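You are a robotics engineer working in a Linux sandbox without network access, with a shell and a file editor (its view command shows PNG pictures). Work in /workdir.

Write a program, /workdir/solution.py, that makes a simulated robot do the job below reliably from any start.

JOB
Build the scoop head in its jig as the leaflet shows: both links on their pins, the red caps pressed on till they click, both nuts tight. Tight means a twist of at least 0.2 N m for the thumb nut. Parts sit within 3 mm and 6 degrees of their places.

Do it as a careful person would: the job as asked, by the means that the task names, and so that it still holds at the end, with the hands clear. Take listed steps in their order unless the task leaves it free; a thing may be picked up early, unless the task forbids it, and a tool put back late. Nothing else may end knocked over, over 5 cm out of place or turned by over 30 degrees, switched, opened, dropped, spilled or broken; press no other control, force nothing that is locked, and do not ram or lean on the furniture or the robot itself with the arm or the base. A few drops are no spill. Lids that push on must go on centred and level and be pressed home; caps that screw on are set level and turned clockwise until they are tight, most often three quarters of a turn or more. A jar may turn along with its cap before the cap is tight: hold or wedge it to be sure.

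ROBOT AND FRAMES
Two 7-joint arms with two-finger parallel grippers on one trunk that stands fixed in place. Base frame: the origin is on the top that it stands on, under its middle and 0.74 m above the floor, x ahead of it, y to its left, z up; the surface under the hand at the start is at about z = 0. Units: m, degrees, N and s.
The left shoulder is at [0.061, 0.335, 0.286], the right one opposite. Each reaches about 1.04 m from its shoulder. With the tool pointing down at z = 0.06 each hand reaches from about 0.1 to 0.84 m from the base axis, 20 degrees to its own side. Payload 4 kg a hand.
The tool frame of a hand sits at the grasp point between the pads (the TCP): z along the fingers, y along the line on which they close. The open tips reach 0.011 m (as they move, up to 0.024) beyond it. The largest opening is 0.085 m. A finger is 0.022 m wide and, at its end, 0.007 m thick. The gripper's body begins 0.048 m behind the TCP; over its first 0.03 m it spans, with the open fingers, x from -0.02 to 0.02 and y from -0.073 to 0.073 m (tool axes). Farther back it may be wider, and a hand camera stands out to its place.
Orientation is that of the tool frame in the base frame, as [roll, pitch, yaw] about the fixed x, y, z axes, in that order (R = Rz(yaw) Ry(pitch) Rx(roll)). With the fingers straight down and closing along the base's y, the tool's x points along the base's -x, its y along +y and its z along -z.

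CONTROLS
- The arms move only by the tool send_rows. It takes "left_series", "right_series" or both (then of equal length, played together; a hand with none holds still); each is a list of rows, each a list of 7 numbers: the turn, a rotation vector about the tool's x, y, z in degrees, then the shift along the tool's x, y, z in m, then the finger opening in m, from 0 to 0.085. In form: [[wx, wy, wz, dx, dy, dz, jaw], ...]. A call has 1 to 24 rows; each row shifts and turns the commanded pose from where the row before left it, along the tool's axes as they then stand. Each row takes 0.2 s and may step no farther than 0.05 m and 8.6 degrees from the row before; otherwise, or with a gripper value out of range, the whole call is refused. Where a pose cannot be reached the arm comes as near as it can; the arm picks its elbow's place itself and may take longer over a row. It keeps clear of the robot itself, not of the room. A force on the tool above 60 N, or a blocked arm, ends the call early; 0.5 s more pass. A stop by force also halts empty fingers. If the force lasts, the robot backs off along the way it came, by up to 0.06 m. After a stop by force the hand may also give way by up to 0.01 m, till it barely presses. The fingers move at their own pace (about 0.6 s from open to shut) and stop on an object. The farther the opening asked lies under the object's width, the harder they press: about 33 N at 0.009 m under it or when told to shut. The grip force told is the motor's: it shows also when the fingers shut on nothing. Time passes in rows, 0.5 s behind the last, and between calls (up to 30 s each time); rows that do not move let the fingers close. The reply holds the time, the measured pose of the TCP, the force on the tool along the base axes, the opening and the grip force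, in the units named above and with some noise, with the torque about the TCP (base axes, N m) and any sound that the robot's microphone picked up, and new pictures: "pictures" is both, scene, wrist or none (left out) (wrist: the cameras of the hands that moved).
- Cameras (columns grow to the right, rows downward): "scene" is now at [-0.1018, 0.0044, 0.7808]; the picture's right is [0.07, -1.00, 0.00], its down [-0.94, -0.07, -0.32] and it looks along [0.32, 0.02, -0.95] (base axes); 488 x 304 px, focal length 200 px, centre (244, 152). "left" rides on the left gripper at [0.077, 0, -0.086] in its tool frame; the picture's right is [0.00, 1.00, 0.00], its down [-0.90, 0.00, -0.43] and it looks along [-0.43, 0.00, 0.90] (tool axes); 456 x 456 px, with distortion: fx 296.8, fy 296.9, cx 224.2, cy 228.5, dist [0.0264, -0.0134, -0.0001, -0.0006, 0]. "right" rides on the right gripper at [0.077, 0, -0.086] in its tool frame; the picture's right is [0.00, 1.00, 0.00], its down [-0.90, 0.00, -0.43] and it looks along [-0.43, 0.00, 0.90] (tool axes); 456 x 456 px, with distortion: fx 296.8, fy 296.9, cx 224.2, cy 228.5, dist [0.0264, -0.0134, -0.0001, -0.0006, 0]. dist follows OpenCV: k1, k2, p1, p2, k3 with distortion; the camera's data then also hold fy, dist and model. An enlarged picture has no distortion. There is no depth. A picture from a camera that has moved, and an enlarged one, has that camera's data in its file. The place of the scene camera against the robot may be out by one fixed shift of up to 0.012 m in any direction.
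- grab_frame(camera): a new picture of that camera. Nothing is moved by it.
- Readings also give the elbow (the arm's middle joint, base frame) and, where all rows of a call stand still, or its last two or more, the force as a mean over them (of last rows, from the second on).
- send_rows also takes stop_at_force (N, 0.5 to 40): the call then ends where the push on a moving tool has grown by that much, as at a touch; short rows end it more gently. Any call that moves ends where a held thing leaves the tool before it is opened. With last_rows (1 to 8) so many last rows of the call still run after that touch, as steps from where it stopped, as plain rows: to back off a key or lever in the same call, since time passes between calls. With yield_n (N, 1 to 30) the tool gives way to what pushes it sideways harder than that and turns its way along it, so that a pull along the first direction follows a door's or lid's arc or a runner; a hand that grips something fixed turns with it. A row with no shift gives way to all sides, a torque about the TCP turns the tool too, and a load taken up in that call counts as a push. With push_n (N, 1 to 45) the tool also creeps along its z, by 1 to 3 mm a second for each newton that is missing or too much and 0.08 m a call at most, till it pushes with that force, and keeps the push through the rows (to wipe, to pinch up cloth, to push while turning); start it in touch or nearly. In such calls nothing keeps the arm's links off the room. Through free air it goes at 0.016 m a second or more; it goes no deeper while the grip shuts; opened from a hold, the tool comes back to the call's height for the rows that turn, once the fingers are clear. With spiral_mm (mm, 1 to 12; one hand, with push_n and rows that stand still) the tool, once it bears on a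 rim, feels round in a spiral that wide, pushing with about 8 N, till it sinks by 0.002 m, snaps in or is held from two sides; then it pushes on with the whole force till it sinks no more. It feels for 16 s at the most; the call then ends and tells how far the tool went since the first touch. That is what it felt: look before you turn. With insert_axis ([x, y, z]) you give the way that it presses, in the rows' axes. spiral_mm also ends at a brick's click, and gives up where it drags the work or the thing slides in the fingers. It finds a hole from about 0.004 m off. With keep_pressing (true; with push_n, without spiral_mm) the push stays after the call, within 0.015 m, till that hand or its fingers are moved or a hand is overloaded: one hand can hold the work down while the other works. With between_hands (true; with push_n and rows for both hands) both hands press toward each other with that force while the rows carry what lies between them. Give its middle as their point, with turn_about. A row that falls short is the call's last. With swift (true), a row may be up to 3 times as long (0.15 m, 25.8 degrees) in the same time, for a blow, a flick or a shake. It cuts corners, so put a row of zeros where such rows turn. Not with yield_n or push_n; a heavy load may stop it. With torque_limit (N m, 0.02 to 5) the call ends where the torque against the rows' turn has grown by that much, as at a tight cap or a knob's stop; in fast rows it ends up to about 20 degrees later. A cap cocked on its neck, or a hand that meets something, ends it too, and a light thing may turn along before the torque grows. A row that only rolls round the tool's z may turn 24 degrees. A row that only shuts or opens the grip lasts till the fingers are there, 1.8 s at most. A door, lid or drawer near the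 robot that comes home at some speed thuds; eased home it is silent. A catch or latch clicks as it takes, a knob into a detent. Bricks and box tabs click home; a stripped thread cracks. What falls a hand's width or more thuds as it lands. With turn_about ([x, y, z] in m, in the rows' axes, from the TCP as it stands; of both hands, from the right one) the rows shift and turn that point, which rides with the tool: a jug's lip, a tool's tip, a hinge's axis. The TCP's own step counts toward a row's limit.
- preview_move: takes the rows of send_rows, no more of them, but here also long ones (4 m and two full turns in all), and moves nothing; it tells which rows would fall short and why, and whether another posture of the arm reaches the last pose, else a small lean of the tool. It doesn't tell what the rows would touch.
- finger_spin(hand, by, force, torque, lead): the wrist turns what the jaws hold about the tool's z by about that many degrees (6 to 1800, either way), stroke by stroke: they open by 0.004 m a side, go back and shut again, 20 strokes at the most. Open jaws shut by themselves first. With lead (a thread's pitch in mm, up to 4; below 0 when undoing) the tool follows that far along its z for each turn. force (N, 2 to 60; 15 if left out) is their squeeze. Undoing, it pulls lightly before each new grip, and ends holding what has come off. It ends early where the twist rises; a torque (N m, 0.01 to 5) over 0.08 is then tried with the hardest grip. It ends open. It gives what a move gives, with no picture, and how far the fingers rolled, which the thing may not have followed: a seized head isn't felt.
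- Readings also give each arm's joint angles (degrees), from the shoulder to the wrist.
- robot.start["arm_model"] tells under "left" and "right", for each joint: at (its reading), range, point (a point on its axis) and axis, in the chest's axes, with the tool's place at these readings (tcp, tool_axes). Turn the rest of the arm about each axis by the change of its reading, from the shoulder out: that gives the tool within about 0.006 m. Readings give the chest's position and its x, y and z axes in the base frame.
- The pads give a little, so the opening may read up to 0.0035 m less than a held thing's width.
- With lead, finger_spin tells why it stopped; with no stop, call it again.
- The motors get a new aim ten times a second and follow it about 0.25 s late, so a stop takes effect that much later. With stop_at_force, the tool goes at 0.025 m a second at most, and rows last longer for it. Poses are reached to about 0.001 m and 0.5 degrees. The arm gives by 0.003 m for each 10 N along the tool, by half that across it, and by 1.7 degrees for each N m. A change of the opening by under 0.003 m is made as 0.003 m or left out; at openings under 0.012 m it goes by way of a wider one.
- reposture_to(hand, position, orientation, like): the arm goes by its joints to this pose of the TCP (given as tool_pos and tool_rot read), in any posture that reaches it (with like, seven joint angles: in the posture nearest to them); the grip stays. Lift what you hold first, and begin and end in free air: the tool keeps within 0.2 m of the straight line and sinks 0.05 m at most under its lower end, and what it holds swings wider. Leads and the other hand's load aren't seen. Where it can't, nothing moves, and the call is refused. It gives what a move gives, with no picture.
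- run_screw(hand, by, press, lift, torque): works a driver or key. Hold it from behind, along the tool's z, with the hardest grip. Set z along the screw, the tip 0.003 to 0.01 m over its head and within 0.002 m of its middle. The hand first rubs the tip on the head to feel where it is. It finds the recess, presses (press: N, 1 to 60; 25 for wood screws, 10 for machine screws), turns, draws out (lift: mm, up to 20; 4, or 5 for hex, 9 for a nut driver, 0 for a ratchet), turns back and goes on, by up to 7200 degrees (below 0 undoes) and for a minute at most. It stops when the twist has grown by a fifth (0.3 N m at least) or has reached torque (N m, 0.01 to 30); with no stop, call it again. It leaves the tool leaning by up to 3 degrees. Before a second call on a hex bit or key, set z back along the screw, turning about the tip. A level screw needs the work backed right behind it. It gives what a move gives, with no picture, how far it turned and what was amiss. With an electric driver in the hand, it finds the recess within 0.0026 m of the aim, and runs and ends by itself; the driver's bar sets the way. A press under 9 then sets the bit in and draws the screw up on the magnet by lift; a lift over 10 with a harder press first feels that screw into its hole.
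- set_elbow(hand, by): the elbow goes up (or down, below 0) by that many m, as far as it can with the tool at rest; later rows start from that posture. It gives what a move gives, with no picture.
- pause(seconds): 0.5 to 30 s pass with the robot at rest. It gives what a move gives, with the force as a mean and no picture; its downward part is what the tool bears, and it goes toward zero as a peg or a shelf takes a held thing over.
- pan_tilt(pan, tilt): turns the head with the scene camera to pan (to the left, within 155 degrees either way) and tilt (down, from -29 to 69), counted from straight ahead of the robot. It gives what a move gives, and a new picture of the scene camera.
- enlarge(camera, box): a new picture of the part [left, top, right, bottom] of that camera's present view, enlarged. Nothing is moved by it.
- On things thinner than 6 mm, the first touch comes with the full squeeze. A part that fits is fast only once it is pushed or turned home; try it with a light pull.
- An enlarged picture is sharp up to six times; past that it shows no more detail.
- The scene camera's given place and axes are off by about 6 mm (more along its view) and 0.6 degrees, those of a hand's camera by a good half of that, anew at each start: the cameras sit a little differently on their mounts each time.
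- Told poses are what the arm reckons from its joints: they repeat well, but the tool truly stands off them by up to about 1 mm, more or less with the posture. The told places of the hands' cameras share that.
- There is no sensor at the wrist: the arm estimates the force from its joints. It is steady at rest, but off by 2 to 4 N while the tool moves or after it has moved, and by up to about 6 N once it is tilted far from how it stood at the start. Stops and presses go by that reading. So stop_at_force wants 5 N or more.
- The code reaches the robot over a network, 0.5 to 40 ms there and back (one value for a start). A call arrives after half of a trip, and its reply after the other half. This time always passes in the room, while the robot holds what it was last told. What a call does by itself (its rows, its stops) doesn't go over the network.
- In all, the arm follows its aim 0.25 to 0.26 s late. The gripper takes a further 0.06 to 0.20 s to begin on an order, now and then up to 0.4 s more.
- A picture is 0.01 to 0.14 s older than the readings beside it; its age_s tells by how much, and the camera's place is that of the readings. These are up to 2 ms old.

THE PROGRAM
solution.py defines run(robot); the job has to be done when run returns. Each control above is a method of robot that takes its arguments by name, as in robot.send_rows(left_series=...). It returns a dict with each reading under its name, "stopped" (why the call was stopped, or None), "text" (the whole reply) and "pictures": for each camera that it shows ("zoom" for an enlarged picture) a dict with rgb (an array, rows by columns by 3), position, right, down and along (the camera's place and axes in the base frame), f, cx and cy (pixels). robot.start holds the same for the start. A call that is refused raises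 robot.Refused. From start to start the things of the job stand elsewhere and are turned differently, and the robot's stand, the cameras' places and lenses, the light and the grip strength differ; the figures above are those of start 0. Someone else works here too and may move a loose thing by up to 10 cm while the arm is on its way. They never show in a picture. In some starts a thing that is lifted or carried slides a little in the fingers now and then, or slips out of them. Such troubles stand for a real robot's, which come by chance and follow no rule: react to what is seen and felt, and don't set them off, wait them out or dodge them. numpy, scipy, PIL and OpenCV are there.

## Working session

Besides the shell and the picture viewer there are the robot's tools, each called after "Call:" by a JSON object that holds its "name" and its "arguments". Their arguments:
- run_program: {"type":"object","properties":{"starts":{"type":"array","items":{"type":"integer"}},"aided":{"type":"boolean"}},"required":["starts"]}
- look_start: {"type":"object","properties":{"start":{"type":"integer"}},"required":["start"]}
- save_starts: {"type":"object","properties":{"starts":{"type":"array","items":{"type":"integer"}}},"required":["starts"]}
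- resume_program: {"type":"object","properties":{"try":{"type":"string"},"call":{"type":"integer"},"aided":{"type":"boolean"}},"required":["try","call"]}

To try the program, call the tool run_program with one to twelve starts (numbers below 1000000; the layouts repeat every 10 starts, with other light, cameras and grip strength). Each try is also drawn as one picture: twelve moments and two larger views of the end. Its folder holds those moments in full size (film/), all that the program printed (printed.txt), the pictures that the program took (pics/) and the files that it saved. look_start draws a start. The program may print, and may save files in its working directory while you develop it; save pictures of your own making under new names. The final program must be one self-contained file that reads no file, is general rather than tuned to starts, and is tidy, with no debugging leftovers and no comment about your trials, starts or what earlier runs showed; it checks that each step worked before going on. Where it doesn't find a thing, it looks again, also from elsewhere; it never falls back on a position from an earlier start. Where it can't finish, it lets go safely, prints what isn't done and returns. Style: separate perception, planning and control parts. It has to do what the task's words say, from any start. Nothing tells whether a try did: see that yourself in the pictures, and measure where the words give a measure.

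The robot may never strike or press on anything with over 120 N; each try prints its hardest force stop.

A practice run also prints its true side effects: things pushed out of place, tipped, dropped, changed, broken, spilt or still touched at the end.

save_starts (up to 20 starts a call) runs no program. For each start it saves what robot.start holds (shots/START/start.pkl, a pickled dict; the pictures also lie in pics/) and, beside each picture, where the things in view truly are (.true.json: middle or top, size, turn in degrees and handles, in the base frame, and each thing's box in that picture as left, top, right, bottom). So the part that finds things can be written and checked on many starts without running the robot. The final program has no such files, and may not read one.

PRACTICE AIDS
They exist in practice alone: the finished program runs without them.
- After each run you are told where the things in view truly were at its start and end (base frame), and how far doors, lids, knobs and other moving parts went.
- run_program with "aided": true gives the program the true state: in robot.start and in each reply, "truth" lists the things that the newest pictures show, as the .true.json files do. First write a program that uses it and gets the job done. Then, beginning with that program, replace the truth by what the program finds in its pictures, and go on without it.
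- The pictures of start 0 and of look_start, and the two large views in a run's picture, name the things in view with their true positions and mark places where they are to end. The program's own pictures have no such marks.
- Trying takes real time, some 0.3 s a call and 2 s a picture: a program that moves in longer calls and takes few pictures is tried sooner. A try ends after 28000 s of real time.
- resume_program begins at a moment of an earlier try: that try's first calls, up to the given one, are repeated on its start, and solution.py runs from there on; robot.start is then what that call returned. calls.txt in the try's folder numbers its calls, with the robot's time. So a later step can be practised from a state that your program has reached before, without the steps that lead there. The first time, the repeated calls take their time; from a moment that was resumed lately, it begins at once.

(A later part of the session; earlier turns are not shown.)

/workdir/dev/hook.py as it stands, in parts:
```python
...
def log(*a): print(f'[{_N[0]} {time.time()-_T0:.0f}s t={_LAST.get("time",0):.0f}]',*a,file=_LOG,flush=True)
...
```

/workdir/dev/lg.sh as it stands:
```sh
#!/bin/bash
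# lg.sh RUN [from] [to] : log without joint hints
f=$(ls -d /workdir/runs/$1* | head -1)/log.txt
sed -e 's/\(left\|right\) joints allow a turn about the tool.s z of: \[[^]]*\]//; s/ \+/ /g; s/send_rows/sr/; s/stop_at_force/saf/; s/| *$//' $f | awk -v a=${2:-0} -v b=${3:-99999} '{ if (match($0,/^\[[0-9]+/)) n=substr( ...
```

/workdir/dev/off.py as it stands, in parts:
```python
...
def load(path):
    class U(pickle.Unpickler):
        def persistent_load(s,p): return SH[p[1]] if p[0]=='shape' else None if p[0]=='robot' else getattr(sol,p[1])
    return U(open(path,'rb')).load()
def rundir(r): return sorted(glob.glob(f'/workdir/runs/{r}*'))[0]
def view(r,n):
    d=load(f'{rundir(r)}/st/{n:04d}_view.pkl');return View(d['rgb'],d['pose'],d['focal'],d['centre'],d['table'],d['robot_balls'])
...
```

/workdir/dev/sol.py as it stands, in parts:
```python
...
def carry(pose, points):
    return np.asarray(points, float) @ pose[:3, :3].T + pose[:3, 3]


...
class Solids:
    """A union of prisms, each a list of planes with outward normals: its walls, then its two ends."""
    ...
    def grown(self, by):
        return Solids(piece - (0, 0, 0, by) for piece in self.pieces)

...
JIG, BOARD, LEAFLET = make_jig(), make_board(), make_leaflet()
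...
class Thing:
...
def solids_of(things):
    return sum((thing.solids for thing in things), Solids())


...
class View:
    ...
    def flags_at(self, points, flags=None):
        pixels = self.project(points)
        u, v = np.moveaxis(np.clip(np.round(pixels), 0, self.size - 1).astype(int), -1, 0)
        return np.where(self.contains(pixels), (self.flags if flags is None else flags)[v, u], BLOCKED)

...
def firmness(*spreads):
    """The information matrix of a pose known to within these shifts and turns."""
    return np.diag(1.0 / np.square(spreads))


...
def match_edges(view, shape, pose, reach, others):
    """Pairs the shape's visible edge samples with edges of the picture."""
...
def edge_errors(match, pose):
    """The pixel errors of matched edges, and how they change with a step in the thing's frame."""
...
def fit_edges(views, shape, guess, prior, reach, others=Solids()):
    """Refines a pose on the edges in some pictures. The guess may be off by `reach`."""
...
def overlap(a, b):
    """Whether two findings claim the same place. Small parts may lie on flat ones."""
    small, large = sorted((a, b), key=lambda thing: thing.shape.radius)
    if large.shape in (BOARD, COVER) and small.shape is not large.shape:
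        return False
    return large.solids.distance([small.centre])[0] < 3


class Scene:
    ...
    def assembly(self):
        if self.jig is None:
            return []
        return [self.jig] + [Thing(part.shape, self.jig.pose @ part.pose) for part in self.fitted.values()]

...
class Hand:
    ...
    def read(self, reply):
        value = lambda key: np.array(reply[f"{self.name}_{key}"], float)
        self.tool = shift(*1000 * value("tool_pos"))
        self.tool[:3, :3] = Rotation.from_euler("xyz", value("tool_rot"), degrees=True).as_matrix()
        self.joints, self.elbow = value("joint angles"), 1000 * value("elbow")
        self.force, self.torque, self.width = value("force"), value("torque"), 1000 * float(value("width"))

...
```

```bash
cd /workdir/dev; cat > exams.py <<'E'
"""all fit_fallen calls of aided runs, with truth"""
from off import *
import re
NAMES={'scoop jaw':('left jaw','right jaw'),'thumb nut':('nut',),'pin cap':('cap',),'cover plate':('cover',),'bush':('bush',),'link':('link',),'slider':('slider',)}
def exams(r):
    d=rundir(r);tr={}
    for m in re.finditer(r'^\[(\d+) .*TRUE (.*?) \[(.*?)\] tilt (\S+)',open(d+'/log.txt').read(),re.M):
        for n in NAMES.get(m[2],()): tr.setdefault(n,[]).append(np.array(m[3].split(),float))
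    jobs=sorted(glob.glob(d+'/st/*_job_*'))
    for f in sorted(glob.glob(d+'/st/*_fit_fallen_*')):
        n=int(os.path.basename(f)[:4]);ns,sh,guess,pose=load(f)
        sc=load([j for j in jobs if int(os.path.basename(j)[:4])<n][-1]).scene
        c=carry(pose,sh.centre);miss=min([math.dist(c,p) for p in tr.get(sh.name,[])]+[99])
        known=sc.assembly()+[t for t in sc.loose if t.shape is not sh and t.shape is not BOARD and not overlap(t,Thing(sh,pose))]
        yield dict(run=r,n=n,ns=ns[::-1],shape=sh,guess=guess,pose=pose,miss=miss,known=known)
E
cat > t1.py <<'E'
from exams import *
out=[]
for r in ('028_start40','028_start42','028_start43','028_start47'):
    for e in exams(r):
        if len(e['ns'])<2: continue
        vs=[view(r,n) for n in e['ns']];sh=e['shape'];o=solids_of(e['known']).grown(-1)
        j=fit_edges(vs,sh.fallen,e['pose'],firmness(*[.01]*6),.6,o).support
        S=[]
        for v in vs:
            f=fit_edges([v],sh.fallen,e['pose'],firmness(.5,.5,.5,.5,.5,.5),1.2,o)
            m=match_edges(v,sh.fallen,f.pose,.6,o.grown(.3));a=match_edges(v,sh.fallen,f.pose,.6,Solids())
            if m is None: S.append((0,0,0,a['weights'].sum() if a else 0));continue
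            er=edge_errors(m,f.pose)[0];w=m['weights']
            S.append((w@(m['trust']>.15),w@((m['trust']>.4)&(abs(er)<.4*m['scale'])),w.sum(),a['weights'].sum()))
        S=np.array(S).sum(0);col=[]
        for v in vs:
            fl=v.flags_at(carry(e['pose'],sh.marks),v.colours);col.append(round((fl&np.bitwise_or.reduce(sh.patch_paints)>0).mean(),1))
        out.append((sh.name,e['miss']<8,f"{r[-2:]} {e['n']} {len(vs)} miss {e['miss']:.0f} joint {j:.2f} each {S[0]/max(S[2],1):.2f} strict {S[1]/max(S[2],1):.2f} shown {S[2]/max(S[3],1):.2f} col {col}",S[1]/max(S[2],1)))
for name in sorted({o[0] for o in out}):
    for t in (True,False):
        L=sorted([o for o in out if o[0]==name and o[1]==t],key=lambda o:o[3]*(1 if t else -1))
        print('==',name,t,len(L))
        for o in L[:7]: print('  ',o[2])
E
python3 t1.py
```

```text
== bush True 64
   40 1109 3 miss 3 joint 0.78 each 0.78 strict 0.62 shown 0.91 col [1.0, 0.3, 0.3]
   42 251 3 miss 3 joint 0.81 each 0.80 strict 0.64 shown 0.88 col [0.7, 0.3, 0.2]
   40 1286 2 miss 1 joint 0.82 each 0.82 strict 0.67 shown 1.00 col [0.8, 0.9]
   42 246 2 miss 3 joint 0.90 each 0.89 strict 0.77 shown 0.91 col [0.7, 0.3]
   40 1564 3 miss 2 joint 0.83 each 0.96 strict 0.86 shown 1.00 col [0.9, 0.1, 0.4]
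   40 1290 3 miss 1 joint 0.77 each 1.00 strict 0.91 shown 1.00 col [0.9, 0.9, 0.6]
   40 1059 3 miss 1 joint 0.98 each 0.98 strict 0.93 shown 1.00 col [0.6, 1.0, 1.0]
== bush False 19
   40 1104 2 miss 43 joint 1.00 each 1.00 strict 0.97 shown 0.12 col [0.9, 0.0]
   40 1612 3 miss 99 joint 1.00 each 1.00 strict 0.97 shown 1.00 col [0.7, 1.0, 1.0]
   40 1608 2 miss 99 joint 1.00 each 1.00 strict 0.96 shown 1.00 col [0.6, 1.0]
   40 555 2 miss 99 joint 0.95 each 0.95 strict 0.85 shown 0.20 col [1.0, 0.6]
   40 665 2 miss 68 joint 0.88 each 0.89 strict 0.84 shown 0.26 col [0.9, 0.0]
   40 361 3 miss 99 joint 0.89 each 0.84 strict 0.81 shown 0.10 col [0.8, 0.7, 0.9]
   40 365 3 miss 90 joint 0.77 each 0.87 strict 0.72 shown 0.08 col [0.6, 0.9, 0.6]
== cap True 2
   47 348 2 miss 1 joint 0.97 each 0.98 strict 0.94 shown 1.00 col [1.0, 1.0]
   47 359 3 miss 1 joint 0.97 each 0.99 strict 0.94 shown 1.00 col [1.0, 1.0, 1.0]
== cap False 0
== cover True 10
   47 478 2 miss 1 joint 0.63 each 0.67 strict 0.57 shown 1.00 col [0.9, 0.9]
   47 465 2 miss 1 joint 0.66 each 0.67 strict 0.58 shown 1.00 col [0.9, 0.8]
   47 482 3 miss 2 joint 0.67 each 0.67 strict 0.60 shown 1.00 col [0.9, 0.9, 1.0]
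   47 559 3 miss 2 joint 0.76 each 0.99 strict 0.80 shown 1.00 col [1.0, 1.0, 1.0]
   47 555 2 miss 3 joint 0.93 each 1.00 strict 0.84 shown 1.00 col [1.0, 1.0]
   47 544 3 miss 2 joint 0.79 each 0.95 strict 0.86 shown 1.00 col [1.0, 1.0, 1.0]
   47 424 2 miss 1 joint 0.97 each 1.00 strict 0.89 shown 1.00 col [1.0, 1.0]
== cover False 1
   47 510 2 miss 84 joint 0.59 each 0.63 strict 0.40 shown 1.00 col [0.0, 0.1]
== left jaw True 8
   43 79 2 miss 1 joint 0.98 each 0.98 strict 0.86 shown 1.00 col [1.0, 1.0]
   43 91 2 miss 1 joint 0.98 each 0.97 strict 0.89 shown 1.00 col [1.0, 1.0]
   43 83 3 miss 1 joint 0.95 each 0.98 strict 0.90 shown 1.00 col [1.0, 1.0, 0.9]
   43 136 3 miss 1 joint 0.96 each 0.99 strict 0.90 shown 1.00 col [1.0, 1.0, 1.0]
   43 147 3 miss 1 joint 0.95 each 0.97 strict 0.91 shown 1.00 col [1.0, 1.0, 1.0]
   43 94 3 miss 1 joint 0.97 each 0.97 strict 0.91 shown 1.00 col [1.0, 1.0, 0.9]
   43 144 2 miss 1 joint 0.97 each 0.96 strict 0.91 shown 1.00 col [1.0, 1.0]
== left jaw False 0
== link True 4
   43 525 2 miss 0 joint 0.98 each 0.98 strict 0.87 shown 1.00 col [1.0, 1.0]
   43 529 3 miss 0 joint 0.98 each 0.98 strict 0.90 shown 1.00 col [1.0, 1.0, 1.0]
   43 507 2 miss 1 joint 0.99 each 1.00 strict 0.99 shown 1.00 col [1.0, 1.0]
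   43 513 3 miss 1 joint 1.00 each 1.00 strict 0.99 shown 1.00 col [1.0, 1.0, 1.0]
== link False 0
== nut True 36
   47 631 3 miss 2 joint 0.75 each 0.84 strict 0.60 shown 1.00 col [1.0, 1.0, 1.0]
   40 2040 2 miss 1 joint 0.82 each 0.84 strict 0.60 shown 1.00 col [1.0, 1.0]
   47 626 2 miss 2 joint 0.82 each 0.83 strict 0.63 shown 1.00 col [1.0, 1.0]
   40 2098 2 miss 1 joint 0.88 each 0.88 strict 0.66 shown 1.00 col [1.0, 1.0]
   47 711 3 miss 2 joint 0.78 each 0.89 strict 0.67 shown 1.00 col [1.0, 1.0, 1.0]
   40 2161 2 miss 1 joint 0.86 each 0.88 strict 0.67 shown 1.00 col [1.0, 1.0]
   47 706 2 miss 2 joint 0.88 each 0.89 strict 0.67 shown 1.00 col [1.0, 1.0]
== nut False 2
   43 760 2 miss 99 joint 0.90 each 0.90 strict 0.79 shown 0.04 col [0.7, 0.0]
   43 763 3 miss 99 joint 0.92 each 0.93 strict 0.74 shown 0.04 col [0.9, 0.0, 0.3]
== right jaw True 12
   42 119 2 miss 5 joint 0.80 each 0.79 strict 0.58 shown 1.00 col [0.9, 1.0]
   42 123 3 miss 5 joint 0.81 each 0.83 strict 0.63 shown 1.00 col [1.0, 0.9, 0.9]
   40 107 2 miss 2 joint 0.87 each 0.93 strict 0.73 shown 1.00 col [1.0, 1.0]
   40 138 2 miss 1 joint 0.95 each 0.97 strict 0.76 shown 1.00 col [1.0, 1.0]
   42 162 2 miss 2 joint 0.90 each 0.94 strict 0.77 shown 1.00 col [1.0, 1.0]
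   40 142 3 miss 1 joint 0.88 each 0.93 strict 0.79 shown 1.00 col [1.0, 1.0, 1.0]
   40 110 3 miss 2 joint 0.91 each 0.97 strict 0.81 shown 1.00 col [1.0, 1.0, 1.0]
== right jaw False 0
== slider True 4
   43 376 3 miss 1 joint 0.98 each 0.98 strict 0.95 shown 1.00 col [0.9, 0.9, 0.9]
   43 372 2 miss 1 joint 0.97 each 0.98 strict 0.96 shown 1.00 col [0.9, 0.9]
   43 392 3 miss 1 joint 0.93 each 0.98 strict 0.96 shown 1.00 col [0.9, 0.9, 0.9]
   43 385 2 miss 1 joint 0.99 each 0.99 strict 0.98 shown 1.00 col [0.9, 0.9]
== slider False 13
   40 1739 2 miss 63 joint 1.00 each 1.00 strict 0.99 shown 1.00 col [0.9, 0.9]
   43 334 2 miss 92 joint 0.98 each 0.98 strict 0.98 shown 0.08 col [0.7, 0.6]
   40 1676 2 miss 80 joint 0.99 each 0.99 strict 0.98 shown 1.00 col [0.9, 0.9]
   40 1743 3 miss 63 joint 1.00 each 1.00 strict 0.97 shown 1.00 col [0.9, 0.9, 0.9]
   40 1689 2 miss 80 joint 0.99 each 0.99 strict 0.97 shown 1.00 col [0.9, 0.9]
   40 1680 3 miss 80 joint 0.89 each 0.99 strict 0.96 shown 1.00 col [0.9, 0.9, 0.9]
   40 1731 3 miss 63 joint 0.99 each 0.99 strict 0.95 shown 1.00 col [0.9, 0.9, 0.9]
```

```bash
cd /workdir; python3 - <<'E'
import cv2,numpy as np
fs=['028_start47/ov/0465_cover.png','028_start47/ov/0478_cover.png','028_start47/ov/0482_cover.png','028_start42/ov/0119_right_jaw.png','028_start42/ov/0123_right_jaw.png','028_start47/ov/0631_nut.png']
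ims=[cv2.resize(cv2.imread('runs/'+f),(450,450),interpolation=cv2.INTER_AREA) for f in fs]
cv2.imwrite('pics/a.png',np.vstack([np.hstack(ims[:3]),np.hstack(ims[3:])]))
E
W=200 dev/lg.sh 028_start47 400 570 | grep  'TRUE\|fit_fallen\|fit_held\|!!\|INJ\|STEP\|hand_over\|choose ->' | sed 's/ d \[.*\] sup/ sup/; s/ [0-9]*s t=[0-9]*//' | cut -c1-170;  W=200 dev/lg.sh 028_start42 100 175 | grep  'TRUE\|fit_fallen\|fit_held\|!!\|INJ\|STEP\|hand_over\|choose ->' | sed 's/ d \[.*\] sup/ sup/; s/ [0-9]*s t=[0-9]*//' | cut -c1-170
```

```text
[401] fit_held cap [401] (193.8,-245.1,111.9 yaw -90.1 lean 0.2) sup 0.75
[403] TRUE pin cap [ 191. -247. 89.] tilt 0
[407] TRUE pin cap [ 190. -246. 79.] tilt 0
[414] === STEP cover
[414] choose -> right cover at (366.1,-260.0,3.1 yaw 95.4 lean 0.7) grasp (372.4,-325.9,25.7 yaw -84.6 lean 179.3) open 57.8 merit 21 direct True onward False rest 0 goal
[420] fit_fallen cover [420] (362.5,-253.1,-1.7 yaw 95.3 lean 4.7) sup 0.85
[424] fit_fallen cover [424, 420] (362.4,-252.8,-1.0 yaw 95.1 lean 1.3) sup 0.95
[426] TRUE roller [338. 685. 21.] tilt 15
[428] TRUE roller [384. 685. 21.] tilt 15
[432] fit_fallen cover [432, 424, 420] (362.4,-252.7,-1.0 yaw 94.7 lean 0.9) sup 0.75
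[432] choose -> right cover at (362.3,-252.7,-0.5 yaw 94.7 lean 0.0) grasp (367.8,-318.5,22.8 yaw -85.3 lean 180.0) open 57.8 merit 20 direct True onward False rest 0 goa
[440] TRUE cover plate [ 361. -319. 4.] tilt 0
[442] !! Trouble the cover slipped out
[442] === STEP cover
[461] fit_fallen cover [461] (363.5,-252.3,9.4 yaw 91.0 lean 6.5) sup 0.96
[462] TRUE roller [292. 685. 21.] tilt 15
[465] fit_fallen cover [465, 461] (364.3,-384.0,0.8 yaw -89.4 lean 5.4) sup 0.86
[469] fit_fallen cover [469, 465, 461] (360.8,-252.7,-0.6 yaw 91.1 lean 1.2) sup 0.85
[469] choose -> right cover at (360.7,-252.7,-0.3 yaw 91.1 lean 0.0) grasp (362.0,-318.7,23.0 yaw -88.9 lean 180.0) open 57.8 merit 19 direct True onward False rest 0 goa
[474] fit_fallen cover [474] (365.9,-384.7,9.7 yaw -88.9 lean 6.0) sup 0.99
[478] fit_fallen cover [478, 474] (364.3,-384.3,0.3 yaw -89.3 lean 5.2) sup 0.83
[482] fit_fallen cover [482, 478, 474] (363.8,-384.9,-0.2 yaw -89.2 lean 1.7) sup 0.86
[482] choose -> right cover at (363.6,-385.0,0.2 yaw -89.2 lean 0.0) grasp (362.7,-319.0,23.5 yaw -89.2 lean 180.0) open 57.8 merit 19 direct True onward False rest 0 goa
[489] TRUE cover plate [ 363. -319. 11.] tilt 0
[491] TRUE roller cradle [315. 685. 12.] tilt 0
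[493] fit_held cover [493] (227.9,-223.8,110.4 yaw -90.5 lean 0.5) sup 0.56
[493] !! Trouble the cover lies askew in the fingers
[496] fit_held cover [496] (373.4,-212.7,112.3 yaw -90.5 lean 0.3) sup 0.6
[497] TRUE cover plate [ 372. -146. 29.] tilt 0
[498] TRUE cover plate [ 372. -145. 12.] tilt 0
[499] TRUE cover plate [ 372. -145. 4.] tilt 0
[502] === STEP cover
[502] choose -> right cover at (372.9,-213.1,0.0 yaw -90.0 lean 0.0) grasp (372.9,-147.1,23.3 yaw -90.0 lean 180.0) open 57.8 merit 27 direct True onward False rest 0 goa
[507] fit_fallen cover [507] (371.0,-178.4,149.8 yaw -13.3 lean 85.3) sup 0.85
[510] fit_fallen cover [510, 507] (420.4,-205.5,120.9 yaw -104.9 lean 88.1) sup 0.59
[510] !! Trouble the cover is not where it seemed to be
[513] === STEP cover
[536] fit_fallen cover [536] (373.4,-79.9,-1.4 yaw 90.0 lean 2.8) sup 0.93
[539] fit_fallen cover [539, 536] (373.2,-80.4,-0.2 yaw 90.1 lean 2.4) sup 0.82
[544] fit_fallen cover [544, 539, 536] (373.6,-79.9,-1.5 yaw 89.9 lean 0.8) sup 0.77
[544] choose -> right cover at (373.5,-79.9,-1.2 yaw 89.9 lean 0.0) grasp (373.4,-145.9,22.2 yaw -90.1 lean 180.0) open 57.8 merit 27 direct True onward False rest 0 goal
[549] fit_fallen cover [549] (374.1,-80.1,-0.6 yaw 90.6 lean 4.6) sup 0.86
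[555] fit_fallen cover [555, 549] (374.0,-79.4,-1.9 yaw 90.0 lean 0.7) sup 0.89
[559] fit_fallen cover [559, 555, 549] (372.9,-79.5,-0.7 yaw 90.5 lean 0.5) sup 0.74
[559] choose -> right cover at (372.9,-79.5,-1.2 yaw 90.5 lean 0.0) grasp (373.4,-145.5,22.1 yaw 90.5 lean 180.0) open 57.8 merit 27 direct True onward False rest 0 goal 
[104] fit_fallen right jaw [104] (399.9,77.8,28.8 yaw -39.0 lean 93.3) sup 0.97
[108] fit_fallen right jaw [108, 104] (399.9,77.2,26.2 yaw -39.1 lean 90.3) sup 0.95
[111] fit_fallen right jaw [111, 108, 104] (399.7,77.2,26.0 yaw -39.2 lean 89.4) sup 0.93
[111] choose -> left right jaw at (399.7,77.2,26.0 yaw -39.2 lean 89.4) grasp (385.5,63.4,38.3 yaw -39.3 lean 179.4) open 51.6 merit -44 direct False onward True rest 89 
[116] fit_fallen right jaw [116] (441.5,-7.7,39.6 yaw 141.4 lean 94.1) sup 0.87
[119] fit_fallen right jaw [119, 116] (400.6,75.6,31.4 yaw -38.1 lean 89.4) sup 0.8
[123] fit_fallen right jaw [123, 119, 116] (401.9,75.9,32.6 yaw -39.2 lean 90.5) sup 0.8
[123] choose -> left right jaw at (401.9,75.9,32.6 yaw -39.2 lean 90.5) grasp (387.1,62.2,44.8 yaw -39.2 lean 179.5) open 51.6 merit -44 direct False onward True rest 91 
[132] TRUE scoop jaw [415. 29. 33.] tilt 90
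[133] hand_over left 
[136] fit_held right jaw [136] (390.4,13.1,192.6 yaw -21.2 lean 22.1) sup 0.86
[148] fit_held right jaw [148] (312.4,-36.0,111.7 yaw 64.1 lean 0.8) sup 0.83
[149] TRUE scoop jaw [344. 1. 53.] tilt 1
[150] TRUE scoop jaw [344. 2. 36.] tilt 1
[151] TRUE scoop jaw [344. 2. 29.] tilt 1
[154] choose -> right right jaw at (313.4,-30.7,0.0 yaw 60.0 lean 0.0) grasp (311.9,-33.3,52.9 yaw 60.0 lean 180.0) open 30.0 merit 30 direct True onward False rest 0 goa
[159] fit_fallen right jaw [159] (313.4,-31.1,-0.4 yaw 59.5 lean 1.4) sup 0.92
[162] fit_fallen right jaw [162, 159] (315.1,-30.3,1.4 yaw 59.9 lean 1.1) sup 0.9
[166] fit_fallen right jaw [166, 162, 159] (314.8,-30.5,1.1 yaw 60.0 lean 0.5) sup 0.98
[166] choose -> right right jaw at (314.7,-30.3,1.0 yaw 60.0 lean 0.0) grasp (313.2,-32.9,53.9 yaw 60.0 lean 180.0) open 30.0 merit 30 direct True onward False rest 0 goa
```

View /workdir/pics/a.png

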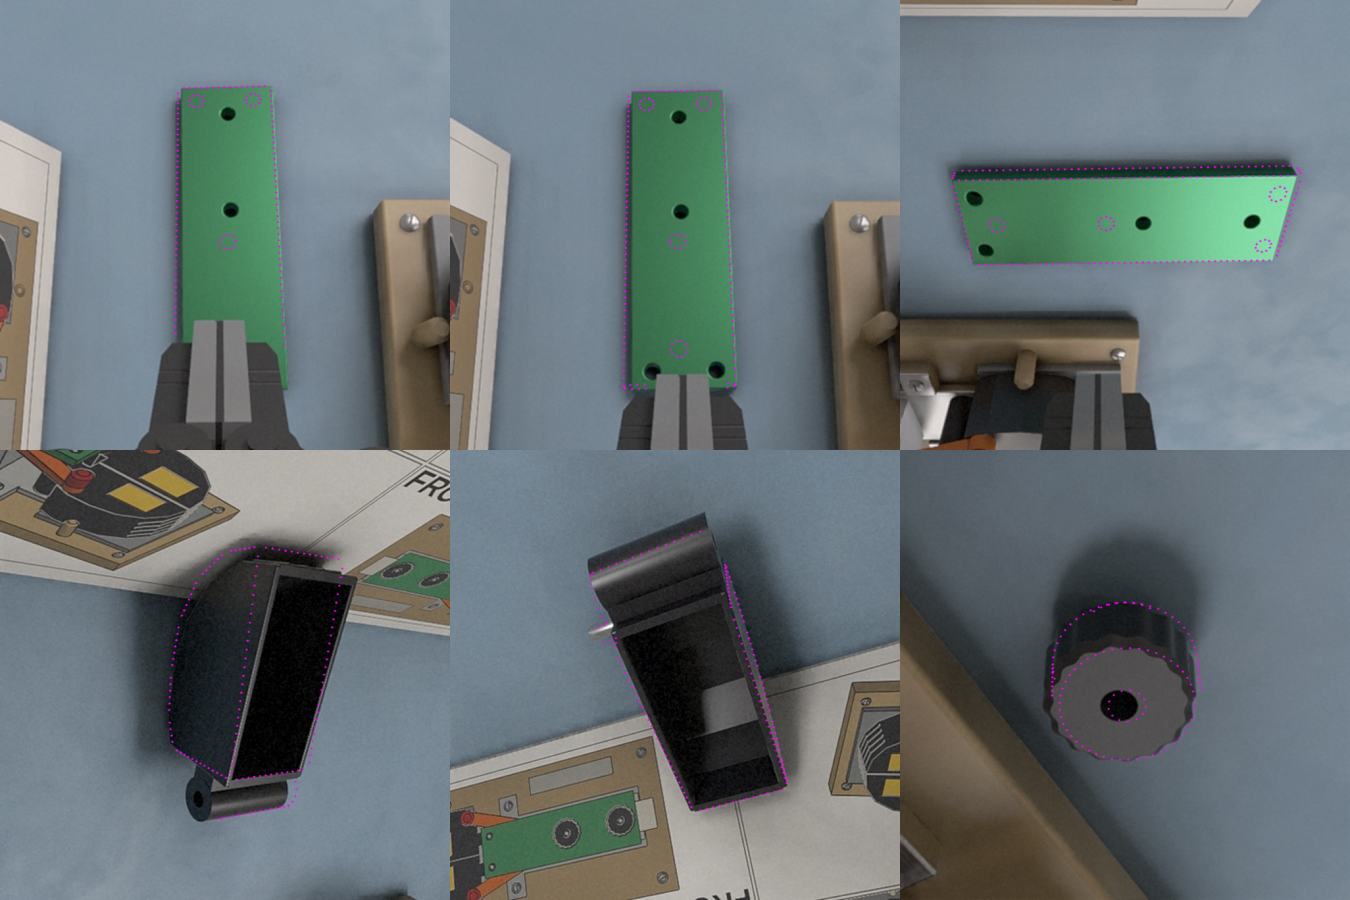

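```bash
cd /workdir/dev; W=400 ./lg.sh 028_start47 414 512 | grep 'update\|fit_loose' | cut -c1-300 | head -24; grep -n "def picture" -A32 ../src/60_control.py
```

```text
[416 656s t=534] update 0.1 s board 246,-581,-1; nut 300,-733,13; nut 65,183,-1; board 254,223,-1; cover 369,-330,-1
[417 657s t=534] fit_loose cover [417] (365.6,-264.7,9.4 yaw 94.6 lean 0.0) d [-131.52 1.77 10.48 0.17 -0.07 -179.97] sup 0.48
[419 659s t=535] update 0.1 s board 246,-581,-1; nut 300,-733,13; nut 65,183,-1; board 254,223,-1
[423 666s t=541] update 0.1 s board 246,-581,-1; nut 300,-733,13; board 254,223,-1; cover 366,-318,-2
[431 678s t=554] update 0.1 s board 254,223,-1; cover 366,-319,-1; board 267,-555,1; nut 306,-725,2
[436 688s t=562] fit_loose cover [436] (362.4,-252.9,-1.6 yaw 94.8 lean 0.0) d [-0.24 -0.03 -1.09 -0. -0.02 0.08] sup 1.0
[436 688s t=562] fit_loose cover [436, 420, 424, 432] (362.5,-252.9,-0.7 yaw 94.6 lean 0.1) d [ 0.01 -0.08 0.94 -0.04 0.1 -0.21] sup 0.76
[458 702s t=568] update 0.2 s board 267,-555,1; nut 306,-725,2; board 259,216,-3; cover 356,-316,-1; nut 71,178,-0
[460 706s t=571] update 0.1 s board 267,-555,1; nut 306,-725,2; board 259,216,-3; nut 71,178,-0; cover 363,-319,-2
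[464 713s t=576] update 0.1 s board 267,-555,1; nut 306,-725,2; board 259,216,-3; nut 71,178,-0; cover 363,-317,2
[468 722s t=582] update 0.1 s board 267,-555,1; nut 306,-725,2; board 259,216,-3; nut 71,178,-0; cover 361,-318,-1
[471 731s t=588] update 0.0 s board 267,-555,1; nut 306,-725,2; board 259,216,-3; nut 71,178,-0; cover 362,-319,-0
[473 732s t=588] update 0.0 s board 267,-555,1; nut 306,-725,2; board 259,216,-3; nut 71,178,-0; cover 362,-319,-0
[477 739s t=593] update 0.0 s board 267,-555,1; nut 306,-725,2; board 259,216,-3; nut 71,178,-0; cover 364,-319,10
[481 748s t=599] update 0.0 s board 267,-555,1; nut 306,-725,2; board 259,216,-3; nut 71,178,-0; cover 364,-319,0
[485 756s t=605] fit_loose cover [485] (364.0,-385.0,-1.7 yaw -88.9 lean 0.0) d [ 0.02 0.34 -1.83 -0. 0.01 0.29] sup 0.78
[485 756s t=605] fit_loose cover [485, 474, 478, 482] (363.8,-385.0,-0.7 yaw -89.0 lean 0.0) d [ 0.06 -0.2 0.95 -0.01 -0.02 -0.11] sup 0.58
[496 773s t=616] update 0.0 s board 267,-555,1; nut 306,-725,2; board 259,216,-3; nut 71,178,-0
[504 789s t=626] update 0.0 s board 267,-555,1; nut 306,-725,2; board 259,216,-3; nut 71,178,-0; cover 373,-147,0
[506 790s t=627] update 0.0 s board 267,-555,1; nut 306,-725,2; board 259,216,-3; nut 71,178,-0; cover 373,-147,0
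[509 795s t=630] update 0.1 s board 267,-555,1; nut 306,-725,2; board 255,220,-0; cover 374,-145,-2; nut 71,170,1
196:    def picture(self, target=None, half_size=0.0):
197-        """A view of that much round a target, or of all that the camera sees."""
198-        focal, centre, size = self.lens
199-        half, middle = size // 2, np.array([size // 2] * 2)
200-        if target is not None:
201-            seen = carry(inv(self.tool @ self.mount), target)
202-            half = int(np.clip(focal * half_size / seen[2], size / 12, size / 2))
203-            middle = np.clip(centre + focal * seen[:2] / seen[2], half, size - half).astype(int)
204-        box = [int(edge) for edge in (*middle - half, *middle + half)]
205-        picture = self.rig.robot.enlarge(camera=self.name, box=box)["pictures"]["zoom"]
206-        self.tool[:3, :3] = (camera_pose(picture) @ inv(self.told_mount))[:3, :3]
207-        if target is None:
208-            self.table_colour = table_colour(picture["rgb"])
209-        opening = self.hold.width + 0.5 if self.held else min(self.width, WIDEST_OPENING)
210-        own = carry_balls(self.tool, hand_balls(opening) + (0, 0, 0, 1))
211-        others = np.r_[MAST, self.model.column, self.rig.other(self).body] + (0, 0, 0, 3)
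212-        return View(picture["rgb"], self.tool @ self.mount, picture["f"],
213-                    (picture["cx"] - 0.5, picture["cy"] - 0.5), self.table_colour, np.r_[own, others])
214-
215-
216-class Rig:
217-    """The robot: its two hands and its head camera."""
218-
219-    def __init__(self, robot):
220-        self.robot = robot
221-        self.hands = [Hand(self, "left"), Hand(self, "right")]
222-        self.sounds = []
223-        self.dropped = []       # the parts that slipped out, each where that was noticed
224-        self.head_offset = np.zeros(3)
225-
226-    def other(self, hand):
227-        return self.hands[hand is self.hands[0]]
228-
```

```bash
cd /workdir/dev; W=170 ./lg.sh 028_start40 183 232 | grep -v 'update' | head -50; sed -n 1,195p ../src/60_control.py
```

```text
[183 283s t=219] . sr l 2 [234.3 129.8 141.2] [180. -0.3 -96.6] w 11.6 F [ 3.1 -2. 0.5] 
[183 283s t=219] === INJECT DROP bush (234.3,129.8,141.2 yaw -96.6 lean 179.7)
[184 284s t=220] TRUE bush [219. 131. 58.] tilt 90
[184 284s t=220] . sr l 1 [234.3 129.7 141.1] [180. -0.2 -96.7] w 25.7 F [ 3.1 -2. 0.6] 
[185 285s t=221] . sr l 1 [234.3 129.7 141. ] [180. -0.2 -96.7] w 0.0 F [ 3.1 -2. 0.6] 
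[185 285s t=221] !! Trouble the bush slipped out
[185 285s t=221] === STEP front bush
[185 285s t=221] search jig
[185 285s t=221] search bush
[201 292s t=221] suspects 201 0.4 s ['[202. 361. 8.] 1']
[201 292s t=221] calibrate left
[201 292s t=221] examine left 
[201 292s t=221] !! Trouble the left hand found no place from which to see the bush
[201 292s t=221] calibrate right
[201 292s t=221] make_way left 
[202 295s t=226] . sr l 8 [397.5 322.1 248. ] [-179.8 0.1 -71.8] w 0.0 F [ 1.1 -2.7 0.1] 
[203 297s t=228] . sr l 7 [365.9 586.7 340.1] [179.7 -0.1 -50. ] w 0.0 F [ 1.8 -1.6 -2.6] 
[204 300s t=231] . reposture_to l [366.2 586.7 339.8] [179.4 0. -50.1] w 0.0 F [ 0.1 -0.4 -2.6] 
[204 300s t=231] make_way -> True 7.4s
[205 303s t=234] . sr r 9 [ 435.4 -123.2 266.9] [-180. 0.2 33. ] w 85.3 F [ 1.2 -2. -0.1] 
[206 305s t=237] . sr r 8 [197. 104.7 199.9] [-179.8 -0.3 0. ] w 85.3 F [1.5 0. 0.4] 
[207 306s t=237] best_fit jig [207] (224.8,73.8,-1.5 yaw -90.1 lean 0.3) d [ 0.85 1.74 -1.51 -0.24 -0.14 2.08] sup 0.93
[208 308s t=239] . sr r 9 [251.7 38.8 173.5] [-161.9 -4.1 63. ] w 85.3 F [ 0.9 -0.5 -1.5] 
[209 312s t=242] . sr r 8 [291.1 -5.6 150.5] [179.9 -35. 120.1] w 85.3 F [ 2. -0.4 -1. ] 
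[210 313s t=244] . reposture_to r [290.9 -5.7 150.5] [180. -35.1 120.1] w 85.3 F [ 1.8 -2.3 -1.2] 
[211 314s t=244] best_fit jig [211] (228.4,74.3,-2.4 yaw -90.2 lean 0.3) d [-0.47 3.55 -0.87 0.21 -0.2 -0.05] sup 0.89
[212 316s t=248] . sr r 9 [257.9 105.1 199.3] [-179.8 0. 180. ] w 85.3 F [ 2. -1.9 0.5] 
[213 317s t=248] best_fit jig [213] (229.5,75.2,-2.6 yaw -90.2 lean 0.3) d [-0.93 1.15 -0.22 0.34 0.36 -0.06] sup 0.95
[214 319s t=249] . sr r 4 [253.4 120.6 201.5] [-180. 0. -150.1] w 85.3 F [ 2.4 -1.7 0. ] 
[215 320s t=249] best_fit jig [215] (228.9,76.1,-2.2 yaw -90.3 lean 0.3) d [-0.89 -0.64 0.42 -0.02 0.12 -0.01] sup 0.93
[215 320s t=249] calib [-0.86 0.07 -2.47 0.26 0.08 -0.17] (227.3,74.5,0.1 yaw -90.0 lean 0.0) [array([ 0.01, -0.06, 0.47, 0.01, -0.13, 0.08]), array([-0.09, 0.22, 0.32, -
[215 320s t=249] examine right 
[215 320s t=249] !! Trouble the right hand found no place from which to see the bush
[215 320s t=249] calibrate left
[215 320s t=249] examine left 
[216 322s t=252] . sr l 8 [229.8 399.9 135.9] [160.4 -0.2 -59.8] w 0.0 F [3.3 0.7 1.7] 
[218 323s t=252] fit_fallen bush [218] (201.1,362.9,-1.5 yaw 7.0 lean 0.3) d [ -0.04 2.75 -10.62 -0.27 0.03 7. ] sup 0.98
[219 325s t=254] . sr l 7 [150.5 449.8 138.1] [-179.8 -40.2 -60.2] w 0.0 F [ 1.3 -2.6 -1.7] 
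[221 328s t=254] fit_fallen bush [221, 218] (201.3,362.8,-0.5 yaw -150.0 lean 0.3) d [ 0.27 -0.22 -8.46 0. 0.35 -150. ] sup 1.0
[221 328s t=254] make_way right 
[222 331s t=258] . sr r 9 [ 469. -151.3 269.8] [-179.7 -0.1 140.1] w 85.3 F [ 1.2 -1.4 0. ] 
[223 334s t=261] . sr r 9 [ 434.9 -467.3 338.8] [179.8 -0.3 69.9] w 85.3 F [1.5 0.1 0.8] 
[223 334s t=261] make_way -> True 5.9s
[224 336s t=263] . sr l 8 [161.2 363.7 137.6] [145.2 0.1 -75.2] w 0.0 F [ 2.5 3.4 -0.2] 
[225 337s t=265] . sr l 8 [200.3 294.3 138. ] [180. 39.9 -89.8] w 0.0 F [ 1.3 0.6 -0.1] 
[226 339s t=267] . reposture_to l [200.6 293.4 137.9] [-179.7 39.8 -89.5] w 0.0 F [ 0.9 0.5 -0.2] 
[228 341s t=267] fit_fallen bush [228, 221, 218] (201.6,362.8,-0.1 yaw 173.0 lean 0.2) d [ 0.26 0.09 -9.11 0.24 0.26 173. ] sup 0.94
[228 342s t=267] make_way left 
[229 346s t=272] . sr l 9 [320. 351.9 244.5] [-174.8 18.1 -20.2] w 0.0 F [ 0.8 -1. -0.2] 
[230 348s t=274] . sr l 8 [367.2 587.5 341.3] [-179.9 -0.1 40. ] w 0.0 F [ 0.8 -1.2 0.3] 
# =============================================================================
# Control
# =============================================================================

class Trouble(Exception):
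    """Something went wrong that another try may put right."""


class GiveUp(Exception):
    """The job cannot be finished."""


def camera_pose(picture):
    pose = shift(*1000 * np.asarray(picture["position"]))
    u, _, vt = np.linalg.svd(np.array([picture["right"], picture["down"], picture["along"]]).T)
    pose[:3, :3] = u @ vt
    return pose


class Hand:
    """One arm with its gripper and its camera."""

    AIM_STEP, AIM_TURN = 1.09, 0.5      # the arm takes its aims in steps of this size

    def __init__(self, rig, name):
        self.rig, self.name = rig, name
        start = rig.robot.start
        foot, shoulder = 1000 * (np.array(start["arm_model"][name]["point"][:2]) + start["chest position"])
        self.model = ArmModel(name, (*foot[:2], shoulder[2]))
        self.read(start)
        picture = start["pictures"][name]
        self.told_mount = self.mount = inv(self.tool) @ camera_pose(picture)
        self.lens = picture["f"], np.array([picture["cx"], picture["cy"]]), len(picture["rgb"])
        self.table_colour = None
        self.opening = WIDEST_OPENING
        self.held = None        # a Thing with its pose in the tool frame
        self.hold = None        # the way in which it was taken
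        self.calibrated = False
        self.waiting = False    # whether it stands out of the other's way

    def read(self, reply):
        value = lambda key: np.array(reply[f"{self.name}_{key}"], float)
        self.tool = shift(*1000 * value("tool_pos"))
        self.tool[:3, :3] = Rotation.from_euler("xyz", value("tool_rot"), degrees=True).as_matrix()
        self.joints, self.elbow = value("joint angles"), 1000 * value("elbow")
        self.force, self.torque, self.width = value("force"), value("torque"), 1000 * float(value("width"))

    @property
    def outline(self):
        """The hand and its load as balls in the tool frame."""
        balls = hand_balls(min(self.width, WIDEST_OPENING))
        return np.r_[balls, carry_balls(self.held.pose, self.held.shape.balls)] if self.held else balls

    @property
    def envelope(self):
        """The outline, with the fingers also where they are about to go."""
        return self.outline if self.held else np.r_[self.outline, finger_balls(self.opening)]

    @property
    def load(self):
        return Thing(self.held.shape, self.tool @ self.held.pose)

    @property
    def body(self):
        return np.r_[self.model.column, self.model.body(self.tool, self.outline, self.elbow)]

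    # ---- moving ----

    def send(self, steps, **options):
        """Plays steps (shift, turn) in the tool's axes. Returns the reply to the last call."""
        rows = [[*map(float, step[3:]), *(float(mm) / 1000 for mm in step[:3]), self.opening / 1000]
                for step in steps]
        for first in range(0, len(rows), 24):
            reply = self.rig.call("send_rows", **{f"{self.name}_series": rows[first:first + 24]}, **options)
            if reply["stopped"]:
                break
        return reply

    def follow(self, poses, **options):
        return self.send([to_step(inv(a) @ b) for a, b in zip([self.tool] + poses, poses)], **options)

    def line(self, goal, stride=25.0, **options):
        step = to_step(inv(self.tool) @ goal)
        count = math.ceil(max(np.linalg.norm(step[:3]), 5.5 * np.linalg.norm(step[3:]), 0.01) / stride)
        return self.follow([self.tool @ from_step(step * (i + 1) / count) for i in range(count)], **options)

    def via(self, poses, stride):
        """Goes in straight lines through some poses."""
        for pose in poses:
            if abs(self.error_to(pose)).max() > 1.5:
                self.line(pose, stride)

    def error_to(self, goal):
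        """The shift and the turn, about the base's axes, that are left to the goal."""
        return np.r_[goal[:3, 3] - self.tool[:3, 3], to_step(goal @ inv(self.tool))[3:]]

    def align(self, goal):
        """Comes as close to a pose nearby as the arm's steps allow."""
        self.line(goal, 10)
        steps = np.repeat([self.AIM_STEP, self.AIM_TURN], 3)
        for _ in range(3):
            error = self.error_to(goal)
            error = np.round(error / steps) * steps * (abs(error) > 0.6 * steps)
            if not error.any():
                break
            self.line(shift(*self.tool[:3, 3] + error[:3]) @ from_step([0, 0, 0, *error[3:]])
                      @ shift(*-self.tool[:3, 3]) @ self.tool)

    def lower(self, by, force, stride=5.0):
        """Goes straight down until it meets that force. Returns whether it did."""
        return bool(self.line(raised(self.tool, -by), stride, stop_at_force=force)["stopped"])

    def feel(self, way, force):
        """Slides along a short way, given in the base frame, while pushing lightly down."""
        step = np.r_[way @ self.tool[:3, :3] / 2, 0, 0, 0]
        return self.send([step, step], push_n=force)

    def rise(self, level=SAFE_LEVEL, gently=0.0):
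        if gently:
            self.line(raised(self.tool, gently), 4)
        goal = lifted(self.tool, self.outline, level)
        if goal[2, 3] > self.tool[2, 3] + 1:
            self.line(goal, 20)

    def set_opening(self, opening):
        self.opening = float(np.clip(opening, 0, WIDEST_OPENING))
        return self.send([np.zeros(6)])

    def take(self, shape, hold, grasp):
        """Shuts the fingers on a part; `grasp` is where the tool would stand for exactly that hold."""
        opening = self.opening
        self.set_opening(0)
        if abs(self.width - hold.width + 1) > 3:
            self.set_opening(opening)
            raise Trouble(f"the fingers did not get the {shape.name}")
        x, _, z = (inv(self.tool) @ grasp)[:3, 3]
        self.held, self.hold = Thing(shape, shift(x, 0, z) @ inv(hold.pose)), hold

    def release(self, play):
        """Opens the fingers that much wider than the part."""
        self.set_opening(self.hold.width + play)
        self.held = None

    def spin(self, torque):
        """Turns a nut clockwise for a while and lets go. Returns the twist that it met, or 0."""
        reply = self.rig.call("finger_spin", hand=self.name, by=1800, force=15, torque=torque, lead=NUT_PITCH)
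        self.held, self.opening = None, self.width
        reason = reply["stopped"] or ""
        slipping = re.search(r"about ([\d.]+) N m", reason)
        return torque if "rose to the torque" in reason else float(slipping[1]) if slipping else 0.0

    def tidy_posture(self, room):
        """Brings the elbow back on top, which the plans count on, if there is room for that."""
        posture = self.model.posture(self.tool)
        if posture is None or (math.dist(self.elbow, self.model.frames(posture)[0]) < 75 and not (
                (abs(self.joints) > 135) & (abs(self.joints) > abs(posture) + 8))[::2].any()):
            return True
        hand = self.outline
        least = min(0.0, room.clearance(self.tool, hand, self.elbow) - 3)
        for joints in np.linspace(self.joints, posture, 9)[1:-1]:
            elbow, tool = self.model.frames(joints)
            if room.clearance(tool, hand, elbow) < least or room.low_clearance(tool, hand) < 10:
                return False
        try:
            self.rig.call("reposture_to", hand=self.name, position=(self.tool[:3, 3] / 1000).tolist(),
                          orientation=Rotation.from_matrix(self.tool[:3, :3]).as_euler("xyz", degrees=True).tolist(),
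                          like=posture.tolist())
        except Trouble:
            return False
        return True

    def fly(self, route, room):
        """Follows a route through the air and checks that it got there."""
        self.waiting = False
        for leg in route:
            for part in np.array_split(np.arange(len(leg)), math.ceil(len(leg) / 14)):
                goal = leg[part[-1]]
                reply = self.follow([leg[i] for i in part])
                self.check_load()
                error = self.error_to(goal)
                if reply["stopped"] or np.linalg.norm(error[:3]) > 8 or np.linalg.norm(error[3:]) > 3:
                    raise Trouble(f"the {self.name} arm fell short on its way")
                self.tidy_posture(room)

    def check_load(self):
        if self.held and self.width < 1.5:
            self.rig.dropped.append(self.load)
            self.held = None
            raise Trouble(f"the {self.rig.dropped[-1].shape.name} slipped out")
        if self.held and abs(self.width - self.hold.width + 1) > 4:
            self.hold = replace(self.hold, width=self.width + 1)
            raise Trouble(f"the {self.held.shape.name} shifted in the fingers")

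    # ---- looking ----
```

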